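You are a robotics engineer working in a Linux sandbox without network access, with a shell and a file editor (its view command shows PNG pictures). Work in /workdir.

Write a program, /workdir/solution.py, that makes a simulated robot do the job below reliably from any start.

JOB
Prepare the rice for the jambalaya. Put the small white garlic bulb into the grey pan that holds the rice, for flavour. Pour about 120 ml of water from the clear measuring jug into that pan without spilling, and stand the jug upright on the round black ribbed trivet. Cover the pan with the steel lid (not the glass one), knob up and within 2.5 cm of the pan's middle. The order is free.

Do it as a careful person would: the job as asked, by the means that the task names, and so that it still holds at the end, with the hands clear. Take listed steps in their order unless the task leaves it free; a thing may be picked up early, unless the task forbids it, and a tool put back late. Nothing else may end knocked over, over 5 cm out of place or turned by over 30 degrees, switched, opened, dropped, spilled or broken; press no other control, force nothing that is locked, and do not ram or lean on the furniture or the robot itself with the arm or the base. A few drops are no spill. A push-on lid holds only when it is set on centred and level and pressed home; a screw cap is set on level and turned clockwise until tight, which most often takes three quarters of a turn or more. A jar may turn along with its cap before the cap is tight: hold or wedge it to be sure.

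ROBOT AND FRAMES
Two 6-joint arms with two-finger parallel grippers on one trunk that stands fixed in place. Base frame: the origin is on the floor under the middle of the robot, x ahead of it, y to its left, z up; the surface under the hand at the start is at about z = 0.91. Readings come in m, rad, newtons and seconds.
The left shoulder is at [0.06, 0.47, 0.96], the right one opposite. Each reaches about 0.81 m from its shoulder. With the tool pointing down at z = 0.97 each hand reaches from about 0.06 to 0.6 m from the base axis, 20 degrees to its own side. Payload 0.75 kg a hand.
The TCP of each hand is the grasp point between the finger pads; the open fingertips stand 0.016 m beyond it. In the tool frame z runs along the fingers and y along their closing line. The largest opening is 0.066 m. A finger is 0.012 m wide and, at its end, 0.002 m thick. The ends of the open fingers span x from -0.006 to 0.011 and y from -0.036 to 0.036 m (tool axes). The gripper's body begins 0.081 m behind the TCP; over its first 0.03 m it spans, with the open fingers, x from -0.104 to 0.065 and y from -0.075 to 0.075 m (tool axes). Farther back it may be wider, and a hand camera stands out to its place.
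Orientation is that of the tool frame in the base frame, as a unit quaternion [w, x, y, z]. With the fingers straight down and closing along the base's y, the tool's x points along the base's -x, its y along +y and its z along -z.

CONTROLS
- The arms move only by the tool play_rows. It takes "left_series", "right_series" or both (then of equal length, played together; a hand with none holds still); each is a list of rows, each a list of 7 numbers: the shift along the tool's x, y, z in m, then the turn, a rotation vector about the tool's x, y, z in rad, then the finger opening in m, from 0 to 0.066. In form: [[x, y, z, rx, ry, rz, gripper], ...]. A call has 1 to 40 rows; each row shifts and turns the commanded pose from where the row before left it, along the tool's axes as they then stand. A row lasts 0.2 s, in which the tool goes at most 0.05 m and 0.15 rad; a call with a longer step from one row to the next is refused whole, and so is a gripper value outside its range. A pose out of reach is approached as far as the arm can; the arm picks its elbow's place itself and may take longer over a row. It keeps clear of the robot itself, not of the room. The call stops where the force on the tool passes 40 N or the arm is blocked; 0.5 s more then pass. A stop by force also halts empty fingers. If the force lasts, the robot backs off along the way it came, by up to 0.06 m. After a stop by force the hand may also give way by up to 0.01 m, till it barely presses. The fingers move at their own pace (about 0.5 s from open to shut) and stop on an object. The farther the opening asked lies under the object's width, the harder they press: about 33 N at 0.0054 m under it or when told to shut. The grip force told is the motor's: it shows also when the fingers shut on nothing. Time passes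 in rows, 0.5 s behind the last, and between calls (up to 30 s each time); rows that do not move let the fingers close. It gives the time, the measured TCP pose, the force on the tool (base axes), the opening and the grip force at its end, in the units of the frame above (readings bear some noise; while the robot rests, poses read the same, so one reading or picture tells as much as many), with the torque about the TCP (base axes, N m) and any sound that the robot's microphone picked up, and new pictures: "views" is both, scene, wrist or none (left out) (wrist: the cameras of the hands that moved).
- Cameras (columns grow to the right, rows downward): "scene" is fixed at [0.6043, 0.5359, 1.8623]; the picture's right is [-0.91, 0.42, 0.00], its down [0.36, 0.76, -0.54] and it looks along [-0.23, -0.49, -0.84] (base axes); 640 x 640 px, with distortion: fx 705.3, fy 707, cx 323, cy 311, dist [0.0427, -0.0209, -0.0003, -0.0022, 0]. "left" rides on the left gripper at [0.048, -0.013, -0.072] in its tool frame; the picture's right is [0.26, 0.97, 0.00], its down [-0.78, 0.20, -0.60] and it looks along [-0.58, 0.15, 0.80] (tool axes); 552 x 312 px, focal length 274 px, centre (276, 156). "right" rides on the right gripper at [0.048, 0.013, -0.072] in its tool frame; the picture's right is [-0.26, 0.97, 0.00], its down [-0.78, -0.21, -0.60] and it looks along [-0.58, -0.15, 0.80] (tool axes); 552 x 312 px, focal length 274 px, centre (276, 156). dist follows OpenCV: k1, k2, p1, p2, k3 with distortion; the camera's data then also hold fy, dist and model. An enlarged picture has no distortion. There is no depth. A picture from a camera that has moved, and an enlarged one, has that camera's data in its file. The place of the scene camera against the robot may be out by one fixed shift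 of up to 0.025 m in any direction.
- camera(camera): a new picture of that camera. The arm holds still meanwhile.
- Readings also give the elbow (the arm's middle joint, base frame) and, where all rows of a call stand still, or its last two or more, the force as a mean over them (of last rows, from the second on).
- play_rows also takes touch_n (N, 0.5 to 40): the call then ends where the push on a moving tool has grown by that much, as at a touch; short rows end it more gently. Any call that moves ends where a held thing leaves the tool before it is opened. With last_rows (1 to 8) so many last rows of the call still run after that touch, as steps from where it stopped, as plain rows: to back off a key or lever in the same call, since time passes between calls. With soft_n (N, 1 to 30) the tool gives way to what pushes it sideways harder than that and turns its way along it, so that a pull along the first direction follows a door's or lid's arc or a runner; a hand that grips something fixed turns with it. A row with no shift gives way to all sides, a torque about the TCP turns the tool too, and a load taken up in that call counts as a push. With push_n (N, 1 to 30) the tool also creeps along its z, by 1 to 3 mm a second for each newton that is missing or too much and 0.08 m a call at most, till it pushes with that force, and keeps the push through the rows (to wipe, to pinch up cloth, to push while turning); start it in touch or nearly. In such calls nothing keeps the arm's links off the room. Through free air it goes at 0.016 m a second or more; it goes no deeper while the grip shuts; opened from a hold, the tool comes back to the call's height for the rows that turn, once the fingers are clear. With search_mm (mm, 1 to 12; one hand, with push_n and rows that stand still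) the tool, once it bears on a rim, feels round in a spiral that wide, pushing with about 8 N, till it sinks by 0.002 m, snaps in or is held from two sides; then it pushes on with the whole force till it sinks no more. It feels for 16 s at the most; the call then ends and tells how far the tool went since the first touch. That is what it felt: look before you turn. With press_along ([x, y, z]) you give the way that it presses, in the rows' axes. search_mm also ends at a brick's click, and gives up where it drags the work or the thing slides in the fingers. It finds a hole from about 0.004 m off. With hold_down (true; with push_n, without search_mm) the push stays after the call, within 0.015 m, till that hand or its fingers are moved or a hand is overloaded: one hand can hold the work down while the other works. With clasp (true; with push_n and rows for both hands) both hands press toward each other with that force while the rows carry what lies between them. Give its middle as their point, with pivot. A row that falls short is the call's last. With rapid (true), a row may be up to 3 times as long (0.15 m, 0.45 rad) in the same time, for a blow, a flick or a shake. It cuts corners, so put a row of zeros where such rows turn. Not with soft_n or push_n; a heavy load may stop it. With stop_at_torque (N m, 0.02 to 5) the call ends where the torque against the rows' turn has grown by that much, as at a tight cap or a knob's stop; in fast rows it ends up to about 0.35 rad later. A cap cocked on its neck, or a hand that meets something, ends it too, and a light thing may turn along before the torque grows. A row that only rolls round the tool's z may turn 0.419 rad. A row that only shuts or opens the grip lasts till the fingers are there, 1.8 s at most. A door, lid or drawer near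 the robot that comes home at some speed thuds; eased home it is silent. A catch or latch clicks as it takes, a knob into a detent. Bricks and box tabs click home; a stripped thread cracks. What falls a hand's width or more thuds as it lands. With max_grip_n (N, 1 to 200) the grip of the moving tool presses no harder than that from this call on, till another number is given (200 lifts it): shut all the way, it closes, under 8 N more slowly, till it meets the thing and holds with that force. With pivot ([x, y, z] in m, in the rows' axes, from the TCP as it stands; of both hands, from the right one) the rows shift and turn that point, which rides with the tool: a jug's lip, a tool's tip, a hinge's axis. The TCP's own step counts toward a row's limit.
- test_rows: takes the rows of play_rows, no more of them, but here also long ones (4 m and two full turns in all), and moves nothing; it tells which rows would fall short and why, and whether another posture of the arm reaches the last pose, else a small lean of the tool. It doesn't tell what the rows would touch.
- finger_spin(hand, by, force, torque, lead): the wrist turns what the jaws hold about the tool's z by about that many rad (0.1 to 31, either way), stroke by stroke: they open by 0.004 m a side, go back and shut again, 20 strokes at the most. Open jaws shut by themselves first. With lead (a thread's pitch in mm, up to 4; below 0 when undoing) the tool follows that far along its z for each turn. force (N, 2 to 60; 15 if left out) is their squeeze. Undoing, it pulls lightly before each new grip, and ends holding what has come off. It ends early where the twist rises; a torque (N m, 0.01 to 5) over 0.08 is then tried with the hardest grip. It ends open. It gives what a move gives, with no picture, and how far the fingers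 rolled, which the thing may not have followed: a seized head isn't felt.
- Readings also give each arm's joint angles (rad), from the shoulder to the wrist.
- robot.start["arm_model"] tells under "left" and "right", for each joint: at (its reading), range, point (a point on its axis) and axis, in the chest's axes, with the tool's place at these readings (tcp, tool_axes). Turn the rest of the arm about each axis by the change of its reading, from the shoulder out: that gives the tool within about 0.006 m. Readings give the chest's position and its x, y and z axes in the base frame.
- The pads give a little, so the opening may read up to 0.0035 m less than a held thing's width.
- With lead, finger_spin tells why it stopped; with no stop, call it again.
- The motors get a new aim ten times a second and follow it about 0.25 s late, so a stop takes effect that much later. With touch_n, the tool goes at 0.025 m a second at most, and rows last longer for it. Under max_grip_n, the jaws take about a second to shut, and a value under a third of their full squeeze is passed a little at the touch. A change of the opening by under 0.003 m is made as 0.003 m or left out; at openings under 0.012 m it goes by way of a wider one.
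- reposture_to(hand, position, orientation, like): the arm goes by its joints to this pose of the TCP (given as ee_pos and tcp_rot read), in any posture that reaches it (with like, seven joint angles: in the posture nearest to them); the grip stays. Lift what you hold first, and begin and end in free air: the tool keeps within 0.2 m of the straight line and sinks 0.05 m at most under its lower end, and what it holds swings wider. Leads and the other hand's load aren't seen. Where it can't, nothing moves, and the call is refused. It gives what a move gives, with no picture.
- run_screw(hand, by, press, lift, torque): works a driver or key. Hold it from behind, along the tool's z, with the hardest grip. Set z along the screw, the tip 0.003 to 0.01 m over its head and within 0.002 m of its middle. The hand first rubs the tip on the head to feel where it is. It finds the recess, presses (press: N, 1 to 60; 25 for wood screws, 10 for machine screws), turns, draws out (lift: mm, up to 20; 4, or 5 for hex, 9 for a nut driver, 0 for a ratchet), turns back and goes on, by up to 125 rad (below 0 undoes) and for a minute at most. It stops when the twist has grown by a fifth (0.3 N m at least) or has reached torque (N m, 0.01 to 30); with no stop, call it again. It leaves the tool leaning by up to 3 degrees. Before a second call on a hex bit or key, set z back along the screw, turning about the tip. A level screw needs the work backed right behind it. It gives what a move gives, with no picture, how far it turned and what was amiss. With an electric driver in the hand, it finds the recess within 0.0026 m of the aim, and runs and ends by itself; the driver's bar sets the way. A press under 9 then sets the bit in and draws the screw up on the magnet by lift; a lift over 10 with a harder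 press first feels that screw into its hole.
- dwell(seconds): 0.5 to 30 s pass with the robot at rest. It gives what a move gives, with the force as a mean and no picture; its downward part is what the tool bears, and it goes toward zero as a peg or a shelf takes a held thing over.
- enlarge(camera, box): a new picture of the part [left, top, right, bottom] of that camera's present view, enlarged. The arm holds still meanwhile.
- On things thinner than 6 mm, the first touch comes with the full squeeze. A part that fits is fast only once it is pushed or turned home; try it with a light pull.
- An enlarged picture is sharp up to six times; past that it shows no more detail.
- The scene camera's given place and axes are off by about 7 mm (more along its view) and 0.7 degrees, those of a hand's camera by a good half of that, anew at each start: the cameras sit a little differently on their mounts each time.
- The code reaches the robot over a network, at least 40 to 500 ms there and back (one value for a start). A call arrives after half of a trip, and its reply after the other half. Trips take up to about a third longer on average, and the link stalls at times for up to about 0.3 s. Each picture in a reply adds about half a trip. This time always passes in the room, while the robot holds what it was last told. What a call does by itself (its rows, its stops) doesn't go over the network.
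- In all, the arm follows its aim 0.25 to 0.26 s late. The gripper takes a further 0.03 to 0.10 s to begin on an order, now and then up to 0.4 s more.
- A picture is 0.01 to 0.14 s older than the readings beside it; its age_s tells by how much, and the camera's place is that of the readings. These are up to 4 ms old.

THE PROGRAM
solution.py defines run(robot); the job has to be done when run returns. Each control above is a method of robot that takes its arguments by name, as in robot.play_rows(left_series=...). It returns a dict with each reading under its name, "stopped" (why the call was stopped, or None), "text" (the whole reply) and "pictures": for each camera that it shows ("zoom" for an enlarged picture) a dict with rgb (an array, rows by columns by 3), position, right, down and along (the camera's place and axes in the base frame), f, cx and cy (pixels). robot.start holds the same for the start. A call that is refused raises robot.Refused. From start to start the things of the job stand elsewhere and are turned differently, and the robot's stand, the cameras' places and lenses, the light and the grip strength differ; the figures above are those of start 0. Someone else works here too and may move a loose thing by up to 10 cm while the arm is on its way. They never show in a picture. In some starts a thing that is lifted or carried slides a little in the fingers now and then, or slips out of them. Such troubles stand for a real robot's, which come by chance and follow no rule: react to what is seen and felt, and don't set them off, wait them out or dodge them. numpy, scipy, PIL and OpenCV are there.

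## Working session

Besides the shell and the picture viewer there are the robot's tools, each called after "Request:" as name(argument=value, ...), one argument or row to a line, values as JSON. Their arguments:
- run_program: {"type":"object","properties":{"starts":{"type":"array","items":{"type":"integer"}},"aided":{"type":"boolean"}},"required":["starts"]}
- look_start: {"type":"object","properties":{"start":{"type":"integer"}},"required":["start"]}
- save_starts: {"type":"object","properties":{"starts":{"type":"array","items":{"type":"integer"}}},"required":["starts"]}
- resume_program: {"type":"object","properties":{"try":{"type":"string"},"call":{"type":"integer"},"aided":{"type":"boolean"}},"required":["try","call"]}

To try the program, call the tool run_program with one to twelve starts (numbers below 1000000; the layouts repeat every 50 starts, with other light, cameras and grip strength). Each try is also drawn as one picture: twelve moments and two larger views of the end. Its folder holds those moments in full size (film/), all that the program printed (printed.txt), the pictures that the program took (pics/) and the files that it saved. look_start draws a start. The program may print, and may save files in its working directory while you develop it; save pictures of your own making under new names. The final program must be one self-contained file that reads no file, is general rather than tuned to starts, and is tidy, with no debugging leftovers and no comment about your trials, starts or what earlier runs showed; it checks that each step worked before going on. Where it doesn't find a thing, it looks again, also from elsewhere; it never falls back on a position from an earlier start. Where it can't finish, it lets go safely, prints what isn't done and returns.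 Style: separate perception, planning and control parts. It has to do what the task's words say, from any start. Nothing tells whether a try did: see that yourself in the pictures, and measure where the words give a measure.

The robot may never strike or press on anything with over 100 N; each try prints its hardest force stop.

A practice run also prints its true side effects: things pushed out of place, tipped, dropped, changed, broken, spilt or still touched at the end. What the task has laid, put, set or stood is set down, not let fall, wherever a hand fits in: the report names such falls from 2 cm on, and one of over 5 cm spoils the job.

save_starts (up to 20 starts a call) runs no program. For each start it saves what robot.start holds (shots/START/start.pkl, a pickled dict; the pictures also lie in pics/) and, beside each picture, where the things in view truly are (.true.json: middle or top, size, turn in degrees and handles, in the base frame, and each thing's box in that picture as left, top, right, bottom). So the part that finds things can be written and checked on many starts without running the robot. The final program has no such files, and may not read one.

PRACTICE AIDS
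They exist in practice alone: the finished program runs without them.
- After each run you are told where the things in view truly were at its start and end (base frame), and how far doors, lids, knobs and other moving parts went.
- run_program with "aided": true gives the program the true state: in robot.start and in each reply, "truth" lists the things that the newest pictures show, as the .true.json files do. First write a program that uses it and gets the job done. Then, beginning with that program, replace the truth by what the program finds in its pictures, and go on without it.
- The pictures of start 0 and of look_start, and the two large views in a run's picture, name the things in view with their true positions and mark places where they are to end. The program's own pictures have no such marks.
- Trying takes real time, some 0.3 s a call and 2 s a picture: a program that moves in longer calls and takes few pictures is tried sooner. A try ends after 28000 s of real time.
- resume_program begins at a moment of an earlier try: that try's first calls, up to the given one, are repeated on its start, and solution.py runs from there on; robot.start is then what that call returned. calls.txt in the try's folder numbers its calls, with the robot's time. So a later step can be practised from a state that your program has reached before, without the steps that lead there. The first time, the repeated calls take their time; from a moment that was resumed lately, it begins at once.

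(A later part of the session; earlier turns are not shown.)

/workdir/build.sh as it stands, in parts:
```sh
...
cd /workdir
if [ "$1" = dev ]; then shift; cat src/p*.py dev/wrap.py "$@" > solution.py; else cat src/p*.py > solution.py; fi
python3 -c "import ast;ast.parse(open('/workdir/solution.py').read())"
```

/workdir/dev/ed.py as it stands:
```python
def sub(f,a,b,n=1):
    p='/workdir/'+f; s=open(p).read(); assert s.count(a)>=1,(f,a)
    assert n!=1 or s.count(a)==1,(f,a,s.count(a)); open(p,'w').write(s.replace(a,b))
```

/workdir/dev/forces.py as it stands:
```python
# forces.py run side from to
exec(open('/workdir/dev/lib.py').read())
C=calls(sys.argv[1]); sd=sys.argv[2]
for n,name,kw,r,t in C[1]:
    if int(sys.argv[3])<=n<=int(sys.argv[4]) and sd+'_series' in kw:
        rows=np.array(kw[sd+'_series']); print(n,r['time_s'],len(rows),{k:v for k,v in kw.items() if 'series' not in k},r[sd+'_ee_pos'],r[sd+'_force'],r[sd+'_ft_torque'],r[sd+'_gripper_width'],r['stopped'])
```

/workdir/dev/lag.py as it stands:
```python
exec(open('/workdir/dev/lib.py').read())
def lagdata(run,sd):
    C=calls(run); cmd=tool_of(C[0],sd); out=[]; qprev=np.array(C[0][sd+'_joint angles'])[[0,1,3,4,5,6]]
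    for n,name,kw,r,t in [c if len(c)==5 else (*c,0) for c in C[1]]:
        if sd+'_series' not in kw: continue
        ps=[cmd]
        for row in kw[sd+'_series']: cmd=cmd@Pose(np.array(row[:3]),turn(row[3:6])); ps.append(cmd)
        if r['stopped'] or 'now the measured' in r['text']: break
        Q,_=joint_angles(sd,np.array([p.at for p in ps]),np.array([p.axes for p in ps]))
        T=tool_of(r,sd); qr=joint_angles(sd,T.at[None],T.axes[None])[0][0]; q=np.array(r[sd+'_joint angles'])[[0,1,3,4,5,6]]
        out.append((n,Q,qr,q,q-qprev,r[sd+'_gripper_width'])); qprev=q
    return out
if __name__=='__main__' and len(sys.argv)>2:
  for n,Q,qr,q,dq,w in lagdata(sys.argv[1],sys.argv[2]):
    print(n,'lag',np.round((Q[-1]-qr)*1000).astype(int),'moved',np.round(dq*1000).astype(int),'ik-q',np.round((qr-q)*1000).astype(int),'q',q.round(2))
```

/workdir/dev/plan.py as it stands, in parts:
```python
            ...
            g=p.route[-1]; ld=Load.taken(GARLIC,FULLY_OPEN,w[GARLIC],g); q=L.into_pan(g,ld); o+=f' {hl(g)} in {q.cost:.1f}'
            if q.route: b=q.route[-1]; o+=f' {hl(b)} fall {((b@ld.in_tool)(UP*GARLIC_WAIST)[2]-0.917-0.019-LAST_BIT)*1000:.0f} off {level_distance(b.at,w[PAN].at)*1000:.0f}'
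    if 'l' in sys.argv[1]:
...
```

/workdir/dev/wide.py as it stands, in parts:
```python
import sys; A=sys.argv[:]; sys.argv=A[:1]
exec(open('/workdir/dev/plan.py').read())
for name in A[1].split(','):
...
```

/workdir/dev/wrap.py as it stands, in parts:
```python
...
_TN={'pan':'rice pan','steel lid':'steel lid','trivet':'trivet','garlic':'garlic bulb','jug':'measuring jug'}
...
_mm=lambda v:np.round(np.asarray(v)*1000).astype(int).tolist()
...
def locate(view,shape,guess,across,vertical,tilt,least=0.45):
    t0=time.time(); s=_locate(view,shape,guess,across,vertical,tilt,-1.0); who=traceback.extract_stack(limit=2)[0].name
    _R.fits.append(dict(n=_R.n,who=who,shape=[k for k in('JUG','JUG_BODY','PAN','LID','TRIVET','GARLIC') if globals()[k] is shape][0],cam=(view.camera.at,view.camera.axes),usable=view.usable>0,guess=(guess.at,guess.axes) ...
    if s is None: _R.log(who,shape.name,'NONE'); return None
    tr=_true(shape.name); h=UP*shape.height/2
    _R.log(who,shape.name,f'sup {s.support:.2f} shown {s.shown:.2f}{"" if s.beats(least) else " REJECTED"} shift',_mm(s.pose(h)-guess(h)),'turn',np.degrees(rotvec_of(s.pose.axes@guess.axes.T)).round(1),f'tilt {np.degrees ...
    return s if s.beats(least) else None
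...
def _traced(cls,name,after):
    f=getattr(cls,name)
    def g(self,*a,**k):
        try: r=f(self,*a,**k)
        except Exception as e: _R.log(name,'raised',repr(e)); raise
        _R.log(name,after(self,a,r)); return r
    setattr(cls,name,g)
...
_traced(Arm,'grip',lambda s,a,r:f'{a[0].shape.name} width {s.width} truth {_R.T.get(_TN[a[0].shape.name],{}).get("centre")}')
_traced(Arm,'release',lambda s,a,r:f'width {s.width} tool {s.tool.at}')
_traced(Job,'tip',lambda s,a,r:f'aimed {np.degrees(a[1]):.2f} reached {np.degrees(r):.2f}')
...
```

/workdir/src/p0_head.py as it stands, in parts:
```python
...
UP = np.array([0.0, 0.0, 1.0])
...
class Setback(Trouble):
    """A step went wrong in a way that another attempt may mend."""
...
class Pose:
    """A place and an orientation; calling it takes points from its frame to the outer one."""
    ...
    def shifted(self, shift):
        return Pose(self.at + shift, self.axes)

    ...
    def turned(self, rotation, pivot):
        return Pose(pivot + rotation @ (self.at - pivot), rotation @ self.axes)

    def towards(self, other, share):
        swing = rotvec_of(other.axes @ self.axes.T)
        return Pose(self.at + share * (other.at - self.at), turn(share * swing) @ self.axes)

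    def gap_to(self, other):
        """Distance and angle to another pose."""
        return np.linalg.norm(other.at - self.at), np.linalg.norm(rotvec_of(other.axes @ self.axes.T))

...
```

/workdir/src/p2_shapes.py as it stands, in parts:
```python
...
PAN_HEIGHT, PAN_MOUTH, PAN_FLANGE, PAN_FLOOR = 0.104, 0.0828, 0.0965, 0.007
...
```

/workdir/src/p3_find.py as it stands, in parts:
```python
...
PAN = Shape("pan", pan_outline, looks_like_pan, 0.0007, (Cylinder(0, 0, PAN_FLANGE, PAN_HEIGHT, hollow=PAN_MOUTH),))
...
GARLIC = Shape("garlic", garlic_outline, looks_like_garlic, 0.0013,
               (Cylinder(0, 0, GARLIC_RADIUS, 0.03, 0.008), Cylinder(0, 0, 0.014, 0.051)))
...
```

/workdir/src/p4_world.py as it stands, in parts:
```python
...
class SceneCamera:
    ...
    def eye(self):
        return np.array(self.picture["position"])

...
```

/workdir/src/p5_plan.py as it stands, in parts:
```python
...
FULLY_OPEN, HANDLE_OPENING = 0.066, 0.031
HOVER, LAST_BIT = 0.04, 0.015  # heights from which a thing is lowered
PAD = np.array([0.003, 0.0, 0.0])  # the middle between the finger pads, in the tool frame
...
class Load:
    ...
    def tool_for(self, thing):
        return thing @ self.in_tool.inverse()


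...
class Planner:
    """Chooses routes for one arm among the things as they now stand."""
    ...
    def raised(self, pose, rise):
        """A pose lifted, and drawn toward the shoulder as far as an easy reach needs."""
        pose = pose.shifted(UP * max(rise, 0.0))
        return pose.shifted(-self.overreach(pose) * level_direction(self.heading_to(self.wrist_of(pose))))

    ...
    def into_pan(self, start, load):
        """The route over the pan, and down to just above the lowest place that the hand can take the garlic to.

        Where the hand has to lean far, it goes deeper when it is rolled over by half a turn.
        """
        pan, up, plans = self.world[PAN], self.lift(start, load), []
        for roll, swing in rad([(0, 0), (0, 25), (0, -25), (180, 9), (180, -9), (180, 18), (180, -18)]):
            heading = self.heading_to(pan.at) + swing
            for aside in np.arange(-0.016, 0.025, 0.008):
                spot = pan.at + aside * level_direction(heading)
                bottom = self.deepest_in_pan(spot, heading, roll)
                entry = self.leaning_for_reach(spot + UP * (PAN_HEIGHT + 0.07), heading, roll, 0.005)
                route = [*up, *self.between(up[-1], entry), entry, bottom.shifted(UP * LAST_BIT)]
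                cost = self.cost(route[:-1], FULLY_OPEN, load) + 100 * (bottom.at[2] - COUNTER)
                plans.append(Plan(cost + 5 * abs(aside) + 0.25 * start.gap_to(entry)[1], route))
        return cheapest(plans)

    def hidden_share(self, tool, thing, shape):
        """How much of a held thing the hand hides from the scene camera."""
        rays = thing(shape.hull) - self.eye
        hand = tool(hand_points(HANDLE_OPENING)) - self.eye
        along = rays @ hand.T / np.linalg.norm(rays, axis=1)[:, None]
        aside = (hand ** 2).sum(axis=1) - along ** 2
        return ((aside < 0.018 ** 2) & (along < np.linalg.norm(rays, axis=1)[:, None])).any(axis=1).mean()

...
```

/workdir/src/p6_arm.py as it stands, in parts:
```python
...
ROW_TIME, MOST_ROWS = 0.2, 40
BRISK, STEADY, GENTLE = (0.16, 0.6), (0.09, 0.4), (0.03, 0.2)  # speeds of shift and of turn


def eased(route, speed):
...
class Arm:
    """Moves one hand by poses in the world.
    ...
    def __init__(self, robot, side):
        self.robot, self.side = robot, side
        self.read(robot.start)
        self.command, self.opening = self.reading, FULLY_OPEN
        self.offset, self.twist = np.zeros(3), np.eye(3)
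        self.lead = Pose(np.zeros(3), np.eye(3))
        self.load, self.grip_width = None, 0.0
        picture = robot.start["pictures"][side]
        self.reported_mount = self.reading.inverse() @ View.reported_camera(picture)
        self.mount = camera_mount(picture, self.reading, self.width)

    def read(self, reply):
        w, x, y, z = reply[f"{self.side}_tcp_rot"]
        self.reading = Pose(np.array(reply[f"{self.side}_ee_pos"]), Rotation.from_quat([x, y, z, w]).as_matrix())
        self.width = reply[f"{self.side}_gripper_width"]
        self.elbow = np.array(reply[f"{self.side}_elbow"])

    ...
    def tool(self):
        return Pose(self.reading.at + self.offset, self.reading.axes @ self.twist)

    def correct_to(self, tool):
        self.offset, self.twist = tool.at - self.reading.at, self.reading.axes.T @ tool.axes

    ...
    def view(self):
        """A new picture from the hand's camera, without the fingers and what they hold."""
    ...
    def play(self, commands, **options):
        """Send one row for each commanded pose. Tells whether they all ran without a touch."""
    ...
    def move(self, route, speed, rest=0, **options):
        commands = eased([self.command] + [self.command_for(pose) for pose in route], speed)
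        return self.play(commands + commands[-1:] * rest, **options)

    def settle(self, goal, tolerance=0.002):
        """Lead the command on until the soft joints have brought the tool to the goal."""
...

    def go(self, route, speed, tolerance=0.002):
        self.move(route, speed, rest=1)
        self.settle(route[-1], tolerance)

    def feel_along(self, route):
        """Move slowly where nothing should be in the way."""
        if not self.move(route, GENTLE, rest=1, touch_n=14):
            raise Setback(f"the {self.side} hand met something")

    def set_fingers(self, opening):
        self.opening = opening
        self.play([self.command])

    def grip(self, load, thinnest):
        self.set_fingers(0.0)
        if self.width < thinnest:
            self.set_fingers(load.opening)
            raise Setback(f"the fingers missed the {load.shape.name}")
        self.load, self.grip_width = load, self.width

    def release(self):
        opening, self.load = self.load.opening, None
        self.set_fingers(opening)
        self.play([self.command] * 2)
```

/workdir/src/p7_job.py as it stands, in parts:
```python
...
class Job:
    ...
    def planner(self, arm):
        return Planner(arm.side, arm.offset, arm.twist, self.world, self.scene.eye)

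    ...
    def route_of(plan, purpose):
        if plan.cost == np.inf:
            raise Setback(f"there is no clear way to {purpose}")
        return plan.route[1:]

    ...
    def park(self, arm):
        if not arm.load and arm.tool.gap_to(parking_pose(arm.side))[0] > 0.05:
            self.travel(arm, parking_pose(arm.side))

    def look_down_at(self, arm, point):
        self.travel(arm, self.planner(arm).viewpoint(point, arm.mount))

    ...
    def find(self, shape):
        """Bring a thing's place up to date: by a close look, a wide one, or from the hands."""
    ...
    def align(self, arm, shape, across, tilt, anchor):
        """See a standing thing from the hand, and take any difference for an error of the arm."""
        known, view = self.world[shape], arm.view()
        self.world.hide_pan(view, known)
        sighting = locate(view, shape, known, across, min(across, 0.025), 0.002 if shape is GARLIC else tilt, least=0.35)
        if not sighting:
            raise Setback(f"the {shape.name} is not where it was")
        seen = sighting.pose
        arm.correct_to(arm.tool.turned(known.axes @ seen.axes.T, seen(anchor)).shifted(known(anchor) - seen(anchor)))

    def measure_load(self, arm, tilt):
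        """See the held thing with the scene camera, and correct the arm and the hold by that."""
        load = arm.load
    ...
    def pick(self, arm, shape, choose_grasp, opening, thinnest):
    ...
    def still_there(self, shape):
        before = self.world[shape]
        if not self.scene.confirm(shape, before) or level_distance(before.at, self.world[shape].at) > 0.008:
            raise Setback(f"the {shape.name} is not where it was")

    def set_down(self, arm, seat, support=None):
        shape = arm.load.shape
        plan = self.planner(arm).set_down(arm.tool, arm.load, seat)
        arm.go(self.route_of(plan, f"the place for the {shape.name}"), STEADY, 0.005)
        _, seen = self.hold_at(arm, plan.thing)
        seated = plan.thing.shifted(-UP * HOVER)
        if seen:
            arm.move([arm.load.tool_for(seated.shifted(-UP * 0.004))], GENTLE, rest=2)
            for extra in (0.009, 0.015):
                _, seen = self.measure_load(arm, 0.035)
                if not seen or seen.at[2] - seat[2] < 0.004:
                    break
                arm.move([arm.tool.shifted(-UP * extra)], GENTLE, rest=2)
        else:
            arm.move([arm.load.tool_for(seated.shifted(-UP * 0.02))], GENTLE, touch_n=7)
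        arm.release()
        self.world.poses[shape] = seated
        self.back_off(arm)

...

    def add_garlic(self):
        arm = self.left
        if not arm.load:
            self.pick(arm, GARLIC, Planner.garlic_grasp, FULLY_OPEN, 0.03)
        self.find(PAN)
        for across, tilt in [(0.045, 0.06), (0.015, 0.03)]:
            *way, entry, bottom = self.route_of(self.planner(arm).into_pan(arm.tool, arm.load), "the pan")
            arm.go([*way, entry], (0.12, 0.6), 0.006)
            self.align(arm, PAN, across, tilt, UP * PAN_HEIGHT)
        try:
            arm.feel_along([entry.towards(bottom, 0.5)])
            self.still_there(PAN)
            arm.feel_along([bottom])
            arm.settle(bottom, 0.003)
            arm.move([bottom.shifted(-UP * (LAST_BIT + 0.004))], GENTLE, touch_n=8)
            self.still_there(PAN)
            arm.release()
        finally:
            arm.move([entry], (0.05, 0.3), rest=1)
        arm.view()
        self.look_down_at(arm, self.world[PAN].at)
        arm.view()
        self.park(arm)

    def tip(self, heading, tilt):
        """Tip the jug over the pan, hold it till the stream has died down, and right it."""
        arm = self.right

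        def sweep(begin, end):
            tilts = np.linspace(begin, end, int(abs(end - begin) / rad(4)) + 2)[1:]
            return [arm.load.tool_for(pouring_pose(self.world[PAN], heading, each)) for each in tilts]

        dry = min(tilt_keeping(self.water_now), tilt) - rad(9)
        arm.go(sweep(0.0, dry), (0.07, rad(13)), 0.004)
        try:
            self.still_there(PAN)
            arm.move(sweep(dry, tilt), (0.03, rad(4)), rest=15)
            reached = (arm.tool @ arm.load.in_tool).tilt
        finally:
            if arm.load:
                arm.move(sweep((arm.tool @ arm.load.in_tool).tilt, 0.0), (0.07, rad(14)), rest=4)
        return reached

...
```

```bash
cd /workdir
cat > dev/t.py <<'EOF'
exec(open('/workdir/dev/ed.py').read())
s=open('src/p7_job.py').read()
a=s.index('    def add_garlic(self):'); b=s.index('    def tip(self')
s=s[:a]+'''    def add_garlic(self):
        arm = self.left
        if not arm.load:
            self.pick(arm, GARLIC, Planner.garlic_grasp, FULLY_OPEN, 0.03)
        self.find(PAN)
        *way, entry, _ = self.route_of(self.planner(arm).into_pan(arm.tool, arm.load), "the pan")
        arm.go([*way, self.planner(arm).peek_at_pan(entry, arm.mount)], (0.12, 0.6), 0.01)
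        self.align(arm, PAN, 0.045, 0.035, UP * PAN_HEIGHT)
        *way, entry, bottom = self.route_of(self.planner(arm).into_pan(arm.tool, arm.load), "the pan")
        arm.go([*way, entry, entry.towards(bottom, 0.3)], STEADY, 0.005)
        try:
            self.still_there(PAN)
            arm.lower(bottom)
            self.still_there(PAN)
            arm.release()
        finally:
            arm.move([entry.shifted(UP * 0.015)], (0.05, 0.3), rest=1)
        arm.view()
        self.look_down_at(arm, self.world[PAN].at)
        arm.view()
        self.park(arm)

'''+s[b:]
a=s.index('        if seen:\n            arm.move([arm.load.tool_for(seated'); b=s.index('        arm.release()\n        self.world.poses[shape] = seated')
s=s[:a]+"        arm.lower(arm.load.tool_for(seated))\n"+s[b:]
s=s.replace('''        sighting = locate(view, shape, known, across, min(across, 0.025), 0.002 if shape is GARLIC else tilt, least=0.35)
        if not sighting:
            raise Setback(f"the {shape.name} is not where it was")
        seen = sighting.pose
        arm.correct_to(arm.tool.turned(known.axes @ seen.axes.T, seen(anchor)).shifted(known(anchor) - seen(anchor)))
''','''        sighting = locate(view, shape, known, across, min(across, 0.025), 0.002 if shape is GARLIC else tilt, least=0.35)
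        if sighting:
            seen = sighting.pose
            arm.correct_to(arm.tool.turned(known.axes @ seen.axes.T, seen(anchor)).shifted(known(anchor) - seen(anchor)))
        else:
            self.still_there(shape)
        return bool(sighting)
''')
open('src/p7_job.py','w').write(s)
s=open('src/p6_arm.py').read()
a=s.index('    def go(self'); b=s.index('    def set_fingers')
s=s[:a]+'''    def go(self, route, speed, tolerance=0.002):
        if self.tool.gap_to(route[-1])[0] > 0.02:
            self.lead = NO_LEAD
        self.move(route, speed, rest=1)
        self.settle(route[-1], tolerance)

    def lower(self, goal):
        """Let the load down till something bears it, which shows as the reading stays behind the command."""
        self.lead = Pose(self.lead.at * [1, 1, 0], self.lead.axes)
        self.move([goal.shifted(UP * 0.018)], (0.045, 0.25), rest=1)
        free = self.reading.at[2] - self.command.at[2]
        for depth in np.arange(0.004, 0.035, 0.007):
            self.move([goal.shifted(-UP * depth)], (0.02, 0.2), rest=1)
            if self.reading.at[2] - self.command.at[2] - free > 0.005:
                self.play([self.command.towards(self.reading, 0.5), self.reading])
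                return
        raise Setback(f"nothing bears the {self.load.shape.name}")

'''+s[b:]
s=s.replace("self.lead = Pose(np.zeros(3), np.eye(3))","self.lead = NO_LEAD").replace("# speeds of shift and of turn\n","# speeds of shift and of turn\nNO_LEAD = Pose(np.zeros(3), np.eye(3))\n")
open('src/p6_arm.py','w').write(s)
sub('src/p5_plan.py','entry, bottom.shifted(UP * LAST_BIT)]','entry, bottom]')
sub('src/p5_plan.py','HOVER, LAST_BIT = 0.04, 0.015  # heights from which a thing is lowered','HOVER = 0.04  # the height from which a thing is lowered')
sub('src/p5_plan.py','and down to just above the lowest','and down to the lowest')
sub('src/p5_plan.py','''    def hidden_share(''','''    def peek_at_pan(self, entry, mount):
        """A pose near the entry from which the hand's camera sees the rim all round the garlic."""
        sight = entry.axes @ mount.axes[:, 2]
        return self.raised(Pose(self.world[PAN](UP * PAN_HEIGHT) + sight * 0.06 / min(sight[2], -0.5), entry.axes), 0)

    def hidden_share(''')
sub('dev/plan.py','-0.019-LAST_BIT','-0.019')
sub('dev/wrap.py',"_traced(Arm,'release'","_traced(Arm,'lower',lambda s,a,r:f'left {_mm(a[0].at-s.tool.at)} truth {_R.T.get(_TN[s.load.shape.name],{}).get(\"centre\")}')\n_traced(Arm,'release'")
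EOF
python3 dev/t.py; ./build.sh dev dev/nopour.py
```

```text
(no output)
```

Request:
run_program(
  starts=[0,27,7,15],
  aided=true,
)

```text
start 0: the program ran to its end; ended at 160 s after 79 calls; force stops 1, the hardest at 40 N; side effects: none; picture: runs/015_start0/film.png
truly, at the start (base frame, m): garlic bulb middle [0.419, 0.234, 0.936], turned 19.0 degrees; rice pan middle [0.514, -0.023, 0.962], turned 19.0 degrees; measuring jug middle [0.374, -0.356, 0.982], turned -111.0 degrees; trivet top [0.573, -0.296, 0.928], turned -92.0 degrees; steel lid middle [0.601, 0.253, 0.937], turned -112.0 degrees; rice pan rim top [0.514, -0.023, 1.014], turned 19.0 degrees; lid middle [0.44, -0.58, 1.004], turned 90.0 degrees; lid middle [0.41, -0.65, 1.004], turned 90.0 degrees; oregano jar middle [0.44, -0.58, 0.96], turned 90.0 degrees; paprika jar middle [0.41, -0.65, 0.96], turned 90.0 degrees; salt shaker middle [0.43, -0.72, 0.954], turned 90.0 degrees; pepper mill middle [0.38, -0.8, 1.0], turned 90.0 degrees; trivet middle [0.573, -0.296, 0.919], turned -92.0 degrees; onion middle [0.4, 0.84, 0.949], turned 90.0 degrees
truly, at the end (base frame, m): garlic bulb middle [0.506, -0.016, 0.942], turned 162.0 degrees; rice pan middle [0.502, -0.004, 0.962], turned 21.0 degrees; measuring jug middle [0.374, -0.356, 0.982], turned -111.0 degrees; trivet top [0.573, -0.296, 0.928], turned -92.0 degrees; steel lid middle [0.601, 0.253, 0.937], turned -112.0 degrees; rice pan rim top [0.502, -0.004, 1.014], turned 21.0 degrees; lid middle [0.41, -0.65, 1.004], turned 90.0 degrees; lid middle [0.44, -0.58, 1.004], turned 90.0 degrees; paprika jar middle [0.41, -0.65, 0.96], turned 90.0 degrees; oregano jar middle [0.44, -0.58, 0.96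], turned 90.0 degrees; pepper mill middle [0.38, -0.8, 1.0], turned 90.0 degrees; salt shaker middle [0.43, -0.72, 0.954], turned 90.0 degrees; lid middle [0.4, -0.9, 1.087], turned 90.0 degrees; hot sauce bottle middle [0.4, -0.9, 1.001], turned 90.0 degrees
truly, parts that move: heat dial turns from 0 (shut) to 180 (open) degrees: 0 at the start, 0 to 0 on the way, 0 at the end
Trying again, because the left arm did not get through: stopped in row 7 (left hand): the force on the tool passed its limit at 40 N (the readings are from after the stop); the commanded pose is now the measured one.
Stopping, because the garlic is nowhere to be seen. Not done: put the garlic into the pan, pour the water, stand the jug on the trivet, cover the pan.

start 27: the program ran to its end; ended at 148 s after 80 calls; force stops 1, the hardest at 40 N; side effects: water jug is still touched; water jug does not stay where it was left; garlic bulb was let fall 3 cm into its place; picture: runs/015_start27/film.png
truly, at the start (base frame, m): garlic bulb middle [0.473, 0.257, 0.936], turned 131.0 degrees; rice pan middle [0.599, 0.013, 0.962], turned -170.0 degrees; measuring jug middle [0.496, -0.243, 0.982], turned 71.0 degrees; trivet top [0.69, -0.24, 0.928], turned 90.0 degrees; steel lid middle [0.66, 0.27, 0.937], turned 76.0 degrees; rice pan rim top [0.599, 0.013, 1.014], turned -170.0 degrees; lid middle [0.51, -0.6, 1.004], turned 90.0 degrees; lid middle [0.54, -0.53, 1.004], turned 90.0 degrees; paprika jar middle [0.51, -0.6, 0.96], turned 90.0 degrees; oregano jar middle [0.54, -0.53, 0.96], turned 90.0 degrees; salt shaker middle [0.53, -0.67, 0.954], turned 90.0 degrees; pepper mill middle [0.48, -0.75, 1.0], turned 90.0 degrees
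truly, at the end (base frame, m): garlic bulb middle [0.614, -0.016, 0.942], turned -80.0 degrees; rice pan middle [0.596, 0.017, 0.962], turned -168.0 degrees; measuring jug middle [0.43, 0.14, 1.033], turned 144.0 degrees; trivet top [0.69, -0.24, 0.928], turned 90.0 degrees; steel lid middle [0.66, 0.27, 0.937], turned 76.0 degrees; rice pan rim top [0.596, 0.017, 1.014], turned -168.0 degrees
truly, parts that move: heat dial turns from 0 (shut) to 180 (open) degrees: 0 at the start, 0 to 0 on the way, 0 at the end
Trying again, because the right arm did not get through: stopped in row 2 (right hand): the force on the tool passed its limit at 40 N (the readings are from after the stop); the commanded pose is now the measured one.
Stopping, because there is no clear way to the side of the pan. Not done: pour the water, stand the jug on the trivet, cover the pan.

start 7: the program ran to its end; ended at 129 s after 74 calls; force stops 1, the hardest at 40 N; side effects: water jug is still touched; picture: runs/015_start7/film.png
truly, at the start (base frame, m): garlic bulb middle [0.492, 0.266, 0.936], turned 78.0 degrees; rice pan middle [0.418, 0.061, 0.962], turned -1.0 degrees; measuring jug middle [0.366, -0.268, 0.982], turned -82.0 degrees; trivet top [0.569, -0.189, 0.928], turned 179.0 degrees; steel lid middle [0.715, 0.285, 0.937], turned 112.0 degrees; rice pan rim top [0.418, 0.061, 1.014], turned -1.0 degrees; lid middle [0.41, -0.55, 1.004], turned 90.0 degrees; lid middle [0.44, -0.48, 1.004], turned 90.0 degrees; paprika jar middle [0.41, -0.55, 0.96], turned 90.0 degrees; oregano jar middle [0.44, -0.48, 0.96], turned 90.0 degrees; salt shaker middle [0.43, -0.62, 0.954], turned 90.0 degrees; pepper mill middle [0.38, -0.7, 1.0], turned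 90.0 degrees; hot sauce bottle middle [0.4, -0.8, 1.001], turned 90.0 degrees; glass lid middle [0.665, -0.57, 0.949], turned 115.0 degrees
truly, at the end (base frame, m): garlic bulb middle [0.425, 0.057, 0.943], turned 73.0 degrees; rice pan middle [0.418, 0.061, 0.962], turned -1.0 degrees; measuring jug middle [0.414, -0.259, 0.982], turned -52.0 degrees; trivet top [0.569, -0.189, 0.928], turned 179.0 degrees; steel lid middle [0.715, 0.285, 0.937], turned 112.0 degrees; rice pan rim top [0.418, 0.061, 1.014], turned -1.0 degrees; lid middle [0.44, -0.48, 1.004], turned 90.0 degrees; oregano jar middle [0.44, -0.48, 0.96], turned 90.0 degrees; trivet middle [0.569, -0.189, 0.919], turned 179.0 degrees; lid middle [0.41, -0.55, 1.004], turned 90.0 degrees; paprika jar middle [0.41, -0.55, 0.96], turned 90.0 degrees; glass lid middle [0.665, -0.57, 0.949], turned 115.0 degrees; salt shaker middle [0.43, -0.62, 0.954], turned 90.0 degrees; heat dial middle [0.856, -0.276, 0.978], turned to 0.0 degrees (shut 0.0, open 180.0); bamboo spoon middle [0.9, -0.435, 0.914], turned -173.0 degrees; stoneware crock middle [0.9, -0.15, 1.043], turned -19.0 degrees
truly, parts that move: heat dial turns from 0 (shut) to 180 (open) degrees: 0 at the start, 0 to 0 on the way, 0 at the end
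Trying again, because the right arm did not get through: stopped in row 6 (right hand): the force on the tool passed its limit at 40 N (the readings are from after the stop); the commanded pose is now the measured one.
Stopping, because the jug is not where it was. Not done: pour the water, stand the jug on the trivet, cover the pan.

start 15: the program ran to its end; ended at 247 s after 139 calls; force stops 0; side effects: rice lid is still touched; picture: runs/015_start15/film.png
truly, at the start (base frame, m): garlic bulb middle [0.532, 0.237, 0.936], turned -34.0 degrees; rice pan middle [0.424, 0.011, 0.962], turned -164.0 degrees; measuring jug middle [0.441, -0.242, 0.982], turned 107.0 degrees; trivet top [0.64, -0.24, 0.928], turned 90.0 degrees; steel lid middle [0.738, 0.159, 0.937], turned 106.0 degrees; rice pan rim top [0.424, 0.011, 1.014], turned -164.0 degrees; lid middle [0.49, -0.53, 1.004], turned 90.0 degrees; lid middle [0.46, -0.6, 1.004], turned 90.0 degrees; oregano jar middle [0.49, -0.53, 0.96], turned 90.0 degrees; paprika jar middle [0.46, -0.6, 0.96], turned 90.0 degrees; salt shaker middle [0.48, -0.67, 0.954], turned 90.0 degrees; pepper mill middle [0.43, -0.75, 1.0], turned 90.0 degrees; hot sauce bottle middle [0.45, -0.85, 1.001], turned 90.0 degrees
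truly, at the end (base frame, m): garlic bulb middle [0.425, 0.004, 0.942], turned -26.0 degrees; rice pan middle [0.424, 0.011, 0.962], turned -164.0 degrees; measuring jug middle [0.638, -0.228, 1.0], turned 96.0 degrees; trivet top [0.64, -0.24, 0.928], turned 90.0 degrees; steel lid middle [0.738, 0.159, 0.97], turned 106.0 degrees; rice pan rim top [0.424, 0.011, 1.014], turned -164.0 degrees; kitchen timer's dial middle [0.985, 0.27, 0.958], turned to 0.0 degrees (shut 0.0, open 355.0); kitchen timer middle [0.985, 0.27, 0.927], turned 90.0 degrees; lid middle [0.46, -0.6, 1.004], turned 90.0 degrees; slow cooker cord middle [1.049, 0.185, 0.924]; lid middle [0.49, -0.53, 1.004], turned 90.0 degrees; paprika jar middle [0.46, -0.6, 0.96], turned 90.0 degrees; pepper mill middle [0.43, -0.75, 1.0], turned 90.0 degrees; oregano jar middle [0.49, -0.53, 0.96], turned 90.0 degrees; salt shaker middle [0.48, -0.67, 0.954], turned 90.0 degrees; slow cooker middle [0.95, -0.2, 0.998], turned -19.0 degrees
truly, parts that move: heat dial turns from 0 (shut) to 180 (open) degrees: 0 at the start, 0 to 0 on the way, 0 at the end; kitchen timer's dial turns from 0 (shut) to 355 (open) degrees: 0 at the start, 0 to 0 on the way, 0 at the end
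Water in the pan: 0 ml
Trying again, because there is no clear way to the place for the steel lid.
Stopping, because there is no clear way to the place for the steel lid. Not done: cover the pan.
```

```bash
cd /workdir; for s in 0 15; do echo == $s; awk '/grip garlic/{p=1} p' runs/015_start$s/log.txt | cut -c1-200; done; python3 dev/forces.py 015_start0 left 28 45
```

```text
== 0
[28 43s] grip garlic width 0.054 truth [0.419, 0.234, 0.936]
[30 46s] confirm pan sup 0.90 shown 1.00 shift [0, 0, 0] turn [ 0.  0. -0.] tilt 0.1 ('vs true', [-14, 9, 0], 0) 0.1s
[30 46s] plan the pan 5.30 [ 0.4988 -0.0115  0.9555] heading 115 lean 30
[31 54s] settle left left [0, -2, 8] 1.3deg lead [0, 0, 0] [0. 0. 0.] offset [-12, 3, 0] twist [ 0.  0. -0.]
[32 54s] align pan sup 0.69 shown 0.50 shift [-3, 1, -10] turn [0.9 1.9 0. ] tilt 2.0  0.1s
[32 54s] plan the pan 4.60 [ 0.4988 -0.0115  0.9555] heading 115 lean 30
[34 60s] settle left left [-1, -1, 5] 0.5deg lead [-1, -2, 5] [-0.9 -0.4 -0.3] offset [-13, 4, 9] twist [0.9 1.6 1. ]
[35 60s] confirm pan sup 0.87 shown 0.63 shift [0, 0, 0] turn [-0.  0. -0.] tilt 0.0 ('vs true', [-14, 9, 0], 0) 0.1s
[38 68s] lower left [-2, 1, -10] truth [0.511, -0.018, 0.958]
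[39 68s] confirm pan sup 0.85 shown 0.68 shift [0, -1, -3] turn [-0.  -0.1  0. ] tilt 0.1 ('vs true', [-14, 7, -3], 0) 0.1s
[41 71s] release width 0.0657 tool [ 0.5014 -0.0114  0.9654]
[42 73s] play_rows ['stopped in row 7 (left hand): the force on the tool passed its limit at 40 N (the readings are from after the stop); the commanded pose is now the measured one']
[42 73s] PRINT Trying again, because the left arm did not get through: stopped in row 7 (left hand): the force on the tool passed its limit at 40 N (the readings are from after the stop); the commande
[46 82s] confirm garlic sup 0.44 shown 1.00 REJECTED shift [1, 4, -3] turn [-0. -0. -0.] tilt 0.0 ('vs true', [-253, -395, -8], 3) 0.3s
[47 82s] confirm garlic sup 0.44 shown 1.00 REJECTED shift [6, 11, 11] turn [-0.  -0.1  0. ] tilt 0.1 ('vs true', [-249, -389, 6], 3) 0.2s
[48 82s] confirm garlic sup 0.42 shown 1.00 REJECTED shift [5, 1, 12] turn [-0.  0.  0.] tilt 0.0 ('vs true', [-253, 424, 7], 3) 0.3s
[51 82s] confirm garlic sup 0.51 shown 1.00 shift [5, 8, 11] turn [-0.  -0.1 -0. ] tilt 0.1 ('vs true', [-250, -67, 6], 3) 0.1s
[53 82s] confirm garlic sup 0.43 shown 1.00 REJECTED shift [7, 1, -3] turn [-0.   0.1 -0. ] tilt 0.1 ('vs true', [-72, -559, -8], 3) 0.1s
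[55 82s] confirm garlic sup 0.48 shown 1.00 REJECTED shift [0, 1, 0] turn [-0.  0.  0.] tilt 0.0 ('vs true', [-253, -306, -5], 3) 0.1s
[59 82s] confirm garlic sup 0.39 shown 1.00 REJECTED shift [10, 15, 9] turn [-0.  0. -0.] tilt 0.0 ('vs true', [-70, -545, 4], 3) 0.1s
[61 82s] confirm garlic sup 0.42 shown 1.00 REJECTED shift [-1, 0, 0] turn [-0.  0.  0.] tilt 0.0 ('vs true', [-71, -555, -5], 3) 0.1s
[79 160s] PRINT Stopping, because the garlic is nowhere to be seen. Not done: put the garlic into the pan, pour the water, stand the jug on the trivet, cover the pan.
== 15
[26 38s] grip garlic width 0.054 truth [0.534, 0.234, 0.936]
[28 40s] confirm pan sup 0.90 shown 1.00 shift [0, 0, 0] turn [0.  0.1 0. ] tilt 0.1 ('vs true', [-17, -22, 0], 0) 0.1s
[28 40s] plan the pan 3.39 [ 0.4091 -0.0123  0.9423] heading -27 lean 6
[30 48s] settle left left [0, 0, 1] 0.5deg lead [-1, 3, 16] [-1.9 -0.8 -0.1] offset [-12, -23, -4] twist [ 0. -0. -0.]
[31 48s] align pan sup 0.89 shown 0.15 shift [1, -3, -4] turn [0.9 0.1 0. ] tilt 0.9  0.1s
[31 48s] plan the pan 3.35 [ 0.4091 -0.0123  0.9424] heading -27 lean 8
[32 53s] settle left left [1, 1, 4] 0.6deg lead [0, 0, 0] [0. 0. 0.] offset [-14, -18, -1] twist [ 0.7 -0.5 -0.4]
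[33 53s] confirm pan sup 0.89 shown 0.83 shift [0, 0, 0] turn [ 0.  -0.1 -0. ] tilt 0.1 ('vs true', [-17, -22, 0], 0) 0.1s
[36 60s] lower left [-1, 1, -2] truth [0.43, 0.003, 0.941]
[37 60s] confirm pan sup 0.92 shown 0.53 shift [0, -1, 1] turn [ 0.1 -0.2 -0. ] tilt 0.2 ('vs true', [-17, -23, 1], 0) 0.1s
[39 63s] release width 0.0659 tool [ 0.4104 -0.0138  0.9441]
[45 76s] confirm jug sup 0.88 shown 1.00 shift [-1, 0, -2] turn [ 0.6 -0.3 -0. ] tilt 0.7 ('vs true', [-17, -23, -2], 0) 0.1s
[45 76s] heading merit 0.91 yaw 107.0 true 107
[47 81s] align jug sup 0.70 shown 1.00 shift [24, 19, -4] turn [-1.4 -0.8  1.1] tilt 1.6  2.3s
[47 81s] plan the jug 0.65 [ 0.4069 -0.184   0.9999] heading 17 lean 63
[48 90s] settle right left [0, 1, -3] 0.5deg lead [0, 0, 0] [0. 0. 0.] offset [-23, -19, 5] twist [-1.5  0.   1.3]
[49 90s] align jug sup 0.62 shown 0.50 shift [2, 1, 4] turn [ 0.1 -0.9 -1.7] tilt 0.9  1.0s
[51 95s] settle right left [0, 1, -2] 0.4deg lead [-1, 0, -3] [-0.3  0.3  0.2] offset [-25, -23, 2] twist [-2.7  0.9 -0. ]
[52 95s] align jug sup 0.63 shown 0.27 shift [6, 2, 11] turn [-1.7 -0.2 -1.6] tilt 1.7  0.2s
[54 99s] settle right left [0, 0, 1] 0.3deg lead [1, 2, 1] [0.5 0.  0.2] offset [-34, -28, -6] twist [-4.9  0.6  0.8]
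[58 106s] settle right left [-1, 0, 3] 0.4deg lead [2, 1, 3] [ 0.5 -0.2 -0.2] offset [-34, -28, -6] twist [-4.9  0.6  0.8]
[59 106s] align jug sup 0.83 shown 0.21 shift [3, -4, 7] turn [ 0.5  0.1 -2.3] tilt 0.5  0.1s
[62 112s] settle right left [-1, 1, 2] 0.2deg lead [0, -1, 1] [ 0.4 -0.1  0.2] offset [-41, -25, -14] twist [-6.6  0.6 -0.7]
[63 114s] grip jug width 0.0096 truth [0.46, -0.24, 0.982]
[65 116s] confirm pan sup 0.77 shown 0.97 shift [0, 0, 0] turn [ 0.  -0.1 -0. ] tilt 0.1 ('vs true', [-17, -22, 0], 0) 0.1s
[65 116s] plan the side of the pan 0.41 [0.1435 0.1144 1.0926] heading 66 lean 63
[69 130s] settle right left [1, -2, 9] 0.9deg lead [2, -4, 28] [ 2.3 -1.5  0.6] offset [-41, -25, -14] twist [-6.6  0.6 -0.7]
[70 130s] measure_load jug sup 0.74 shown 0.86 shift [20, 11, -3] turn [ 7.6 -0.   0.8] tilt 6.7 ('vs true', [-19, -10, 9], 6) 1.0s
[74 140s] settle right left [0, -2, 6] 0.6deg lead [2, -3, 25] [ 2.  -1.4  0.6] offset [-22, -18, -12] twist [-6.6  0.6 -0.7]
[75 140s] measure_load jug sup 0.80 shown 0.69 shift [0, -1, -1] turn [ 0.   0.4 -0.9] tilt 0.5 ('vs true', [-19, -19, 0], 1) 0.1s
[79 146s] settle right left [-1, 0, 9] 0.5deg lead [1, -8, 30] [ 3.5 -1.5  1. ] offset [-21, -17, -12] twist [-6.6  0.6 -0.7]
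[80 146s] measure_load jug sup 0.81 shown 0.71 shift [0, -1, 0] turn [-0.  -0.1 -0.1] tilt 0.5 ('vs true', [-18, -19, 0], 0) 0.1s
[84 151s] settle right left [0, 1, 5] 0.3deg lead [1, -5, 30] [ 3.3 -1.4  0.9] offset [-20, -18, -11] twist [-6.6  0.6 -0.7]
[85 151s] measure_load jug sup 0.80 shown 0.69 shift [0, 0, 0] turn [ 0.2  0.1 -0.4] tilt 0.3 ('vs true', [-19, -19, -1], 0) 0.1s
[85 151s] water 309.7 standout 0.30
[85 151s] PRINT Water in the pan: 0 ml
[86 151s] confirm trivet sup 0.77 shown 1.00 shift [0, -3, 5] turn [ 0.5 -0.4 -0. ] tilt 0.6 ('vs true', [-15, -25, 5], 0) 0.1s
[86 151s] plan the place for the jug 0.08 [ 0.6224 -0.1663  1.0561] heading 7 lean 56
[91 168s] settle right left [-1, -1, 4] 0.6deg lead [2, -3, 24] [-0.7 -2.3  1. ] offset [-20, -17, -11] twist [-6.6  0.6 -0.7]
[92 168s] measure_load jug sup 0.91 shown 0.84 shift [6, -6, -2] turn [ 0.1  0.4 -5. ] tilt 0.8 ('vs true', [-17, -23, 1], 1) 1.1s
[96 175s] settle right left [1, 0, 12] 0.2deg lead [-4, -3, 30] [ 0.9 -3.7  1.1] offset [-6, -23, -13] twist [-6.6  0.6 -0.7]
[97 175s] measure_load jug sup 0.90 shown 0.73 shift [0, 1, 0] turn [ 0.1 -0.2 -0.2] tilt 0.1 ('vs true', [-15, -23, -1], 0) 0.1s
[101 180s] settle right left [0, 0, 11] 0.2deg lead [-2, -5, 30] [ 0.7 -3.3  0.8] offset [-6, -22, -14] twist [-6.6  0.6 -0.7]
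[102 180s] measure_load jug sup 0.89 shown 0.73 shift [0, 0, 0] turn [-0.   0.1  0.1] tilt 0.1 ('vs true', [-16, -22, 0], 1) 0.1s
[106 185s] settle right left [0, 1, 5] 0.3deg lead [-2, -3, 30] [ 0.3 -3.2  0.8] offset [-6, -22, -13] twist [-6.6  0.6 -0.7]
[107 185s] measure_load jug sup 0.88 shown 0.73 shift [0, 0, 0] turn [ 0.   0.  -0.1] tilt 0.2 ('vs true', [-15, -23, 0], 0) 0.1s
[110 192s] lower left [4, -4, 5] truth [0.636, -0.223, 1.003]
[112 195s] release width 0.0307 tool [ 0.6185 -0.1619  1.0118]
[115 203s] confirm jug sup 0.74 shown 1.00 shift [-1, -2, -1] turn [ 0.5 -0.3 -0. ] tilt 0.6 ('vs true', [-15, -22, -1], 0) 0.2s
[115 203s] heading merit 0.80 yaw 95.7 true 96
[116 203s] confirm steel lid sup 0.87 shown 1.00 shift [-1, -7, 6] turn [ 0.5 -0.4 -0. ] tilt 0.7 ('vs true', [-15, -26, 6], 0) 0.1s
[118 209s] align steel lid sup 0.89 shown 1.00 shift [-3, -12, 2] turn [-1.6  0.   0. ] tilt 1.6  1.0s
[118 209s] plan the steel lid 1.25 [0.7251 0.1392 0.9615] heading -25 lean 56
[119 215s] settle left left [1, 0, 0] 0.5deg lead [0, 0, 0] [0. 0. 0.] offset [-10, -12, 1] twist [-0.8  0.1 -0.2]
[120 215s] align steel lid sup 0.82 shown 0.64 shift [4, 12, 2] turn [ 0.8 -0.5 -0. ] tilt 1.0  0.8s
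[122 220s] settle left left [0, 0, 3] 0.5deg lead [1, 0, 4] [-0.2 -0.7  0.1] offset [-14, -23, 0] twist [-0.3  0.3 -1. ]
[123 220s] align steel lid sup 0.83 shown 0.65 shift [-1, 0, 0] turn [-0.1 -0.3 -0. ] tilt 0.3  0.1s
[127 227s] settle left left [-1, -1, 7] 0.7deg lead [-1, 0, 24] [-0.9 -2.2  0.2] offset [-13, -23, 0] twist [-0.3  0.6 -1. ]
[131 235s] settle left left [0, 0, 6] 0.7deg lead [-1, -1, 19] [-0.8 -1.6  0.2] offset [-13, -23, 0] twist [-0.3  0.6 -1. ]
[132 235s] align steel lid sup 0.47 shown 0.65 shift [4, -2, 4] turn [-0.  -0.2  0. ] tilt 0.2  0.1s
[135 242s] settle left left [0, 0, 7] 0.7deg lead [-1, -2, 19] [-0.8 -1.4 -0. ] offset [-17, -21, -4] twist [-0.2  0.8 -1.1]
[136 243s] grip steel lid width 0.0337 truth [0.738, 0.159, 0.937]
[138 246s] confirm pan sup 0.91 shown 1.00 shift [0, 0, 0] turn [0.  0.1 0. ] tilt 0.1 ('vs true', [-18, -22, 0], 0) 0.1s
[138 246s] plan the place for the steel lid inf [ 0.4083 -0.0117  1.0897] heading -25 lean 55
[138 246s] PRINT Trying again, because there is no clear way to the place for the steel lid.
[139 246s] confirm pan sup 0.91 shown 1.00 shift [0, 0, 0] turn [0.  0.1 0. ] tilt 0.1 ('vs true', [-18, -22, 0], 0) 0.1s
[139 246s] plan the place for the steel lid inf [ 0.4083 -0.0117  1.0897] heading -25 lean 55
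[139 246s] PRINT Stopping, because there is no clear way to the place for the steel lid. Not done: cover the pan.
28 43.4 1 {} [0.416, 0.2407, 0.9359] [-1.3, 0.1, 5.2] [-0.14, -0.28, 0.03] 0.054 None
29 45.8 8 {} [0.4139, 0.2421, 0.9459] [-4.9, 2.7, -7.6] [-0.26, -0.29, 0.02] 0.054 None
31 54.4 31 {} [0.5151, 0.0013, 1.0667] [-20.9, 19.2, -8.2] [0.21, 0.33, -0.19] 0.0538 None
33 58.7 9 {} [0.5134, -0.0134, 1.0289] [-24.6, 22.9, -10.2] [-0.33, -0.2, 0.09] 0.0538 None
34 60.3 4 {} [0.513, -0.0148, 1.0301] [-0.1, 1.2, 1.8] [0.45, 0.21, -0.11] 0.0538 None
36 64.2 13 {} [0.5126, -0.0147, 0.9597] [-24.9, 24.2, -6.8] [-0.35, -0.1, 0.05] 0.0538 None
37 67.0 10 {} [0.5139, -0.0158, 0.9568] [19.9, -18.4, 20.0] [1.3, 0.62, -0.05] 0.0538 None
38 68.1 2 {} [0.514, -0.0158, 0.9568] [-13.7, 12.5, -0.1] [0.21, 0.01, 0.1] 0.0538 None
40 69.8 1 {} [0.5144, -0.0152, 0.9564] [-8.8, 7.9, 2.3] [-0.02, 0.16, 0.05] 0.0657 None
41 71.0 2 {} [0.5144, -0.0152, 0.9564] [-8.5, 8.6, 2.3] [0.09, 0.18, 0.08] 0.0657 None
42 73.1 17 {} [0.5132, -0.0154, 0.9709] [-22.7, 22.2, -6.3] [-0.33, -0.19, 0.03] 0.0657 stopped in row 7 (left hand): the force on the tool passed its limit at 40 N (the readings are from after the stop); the commanded pose is now the measured one
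43 75.7 9 {} [0.4998, 0.0099, 0.9989] [24.1, -22.1, 4.0] [-0.21, -0.35, 0.16] 0.0657 None
44 81.7 26 {} [0.2413, 0.5758, 1.1651] [2.5, 0.1, -1.3] [-0.2, 0.17, 0.0] 0.0657 None
```

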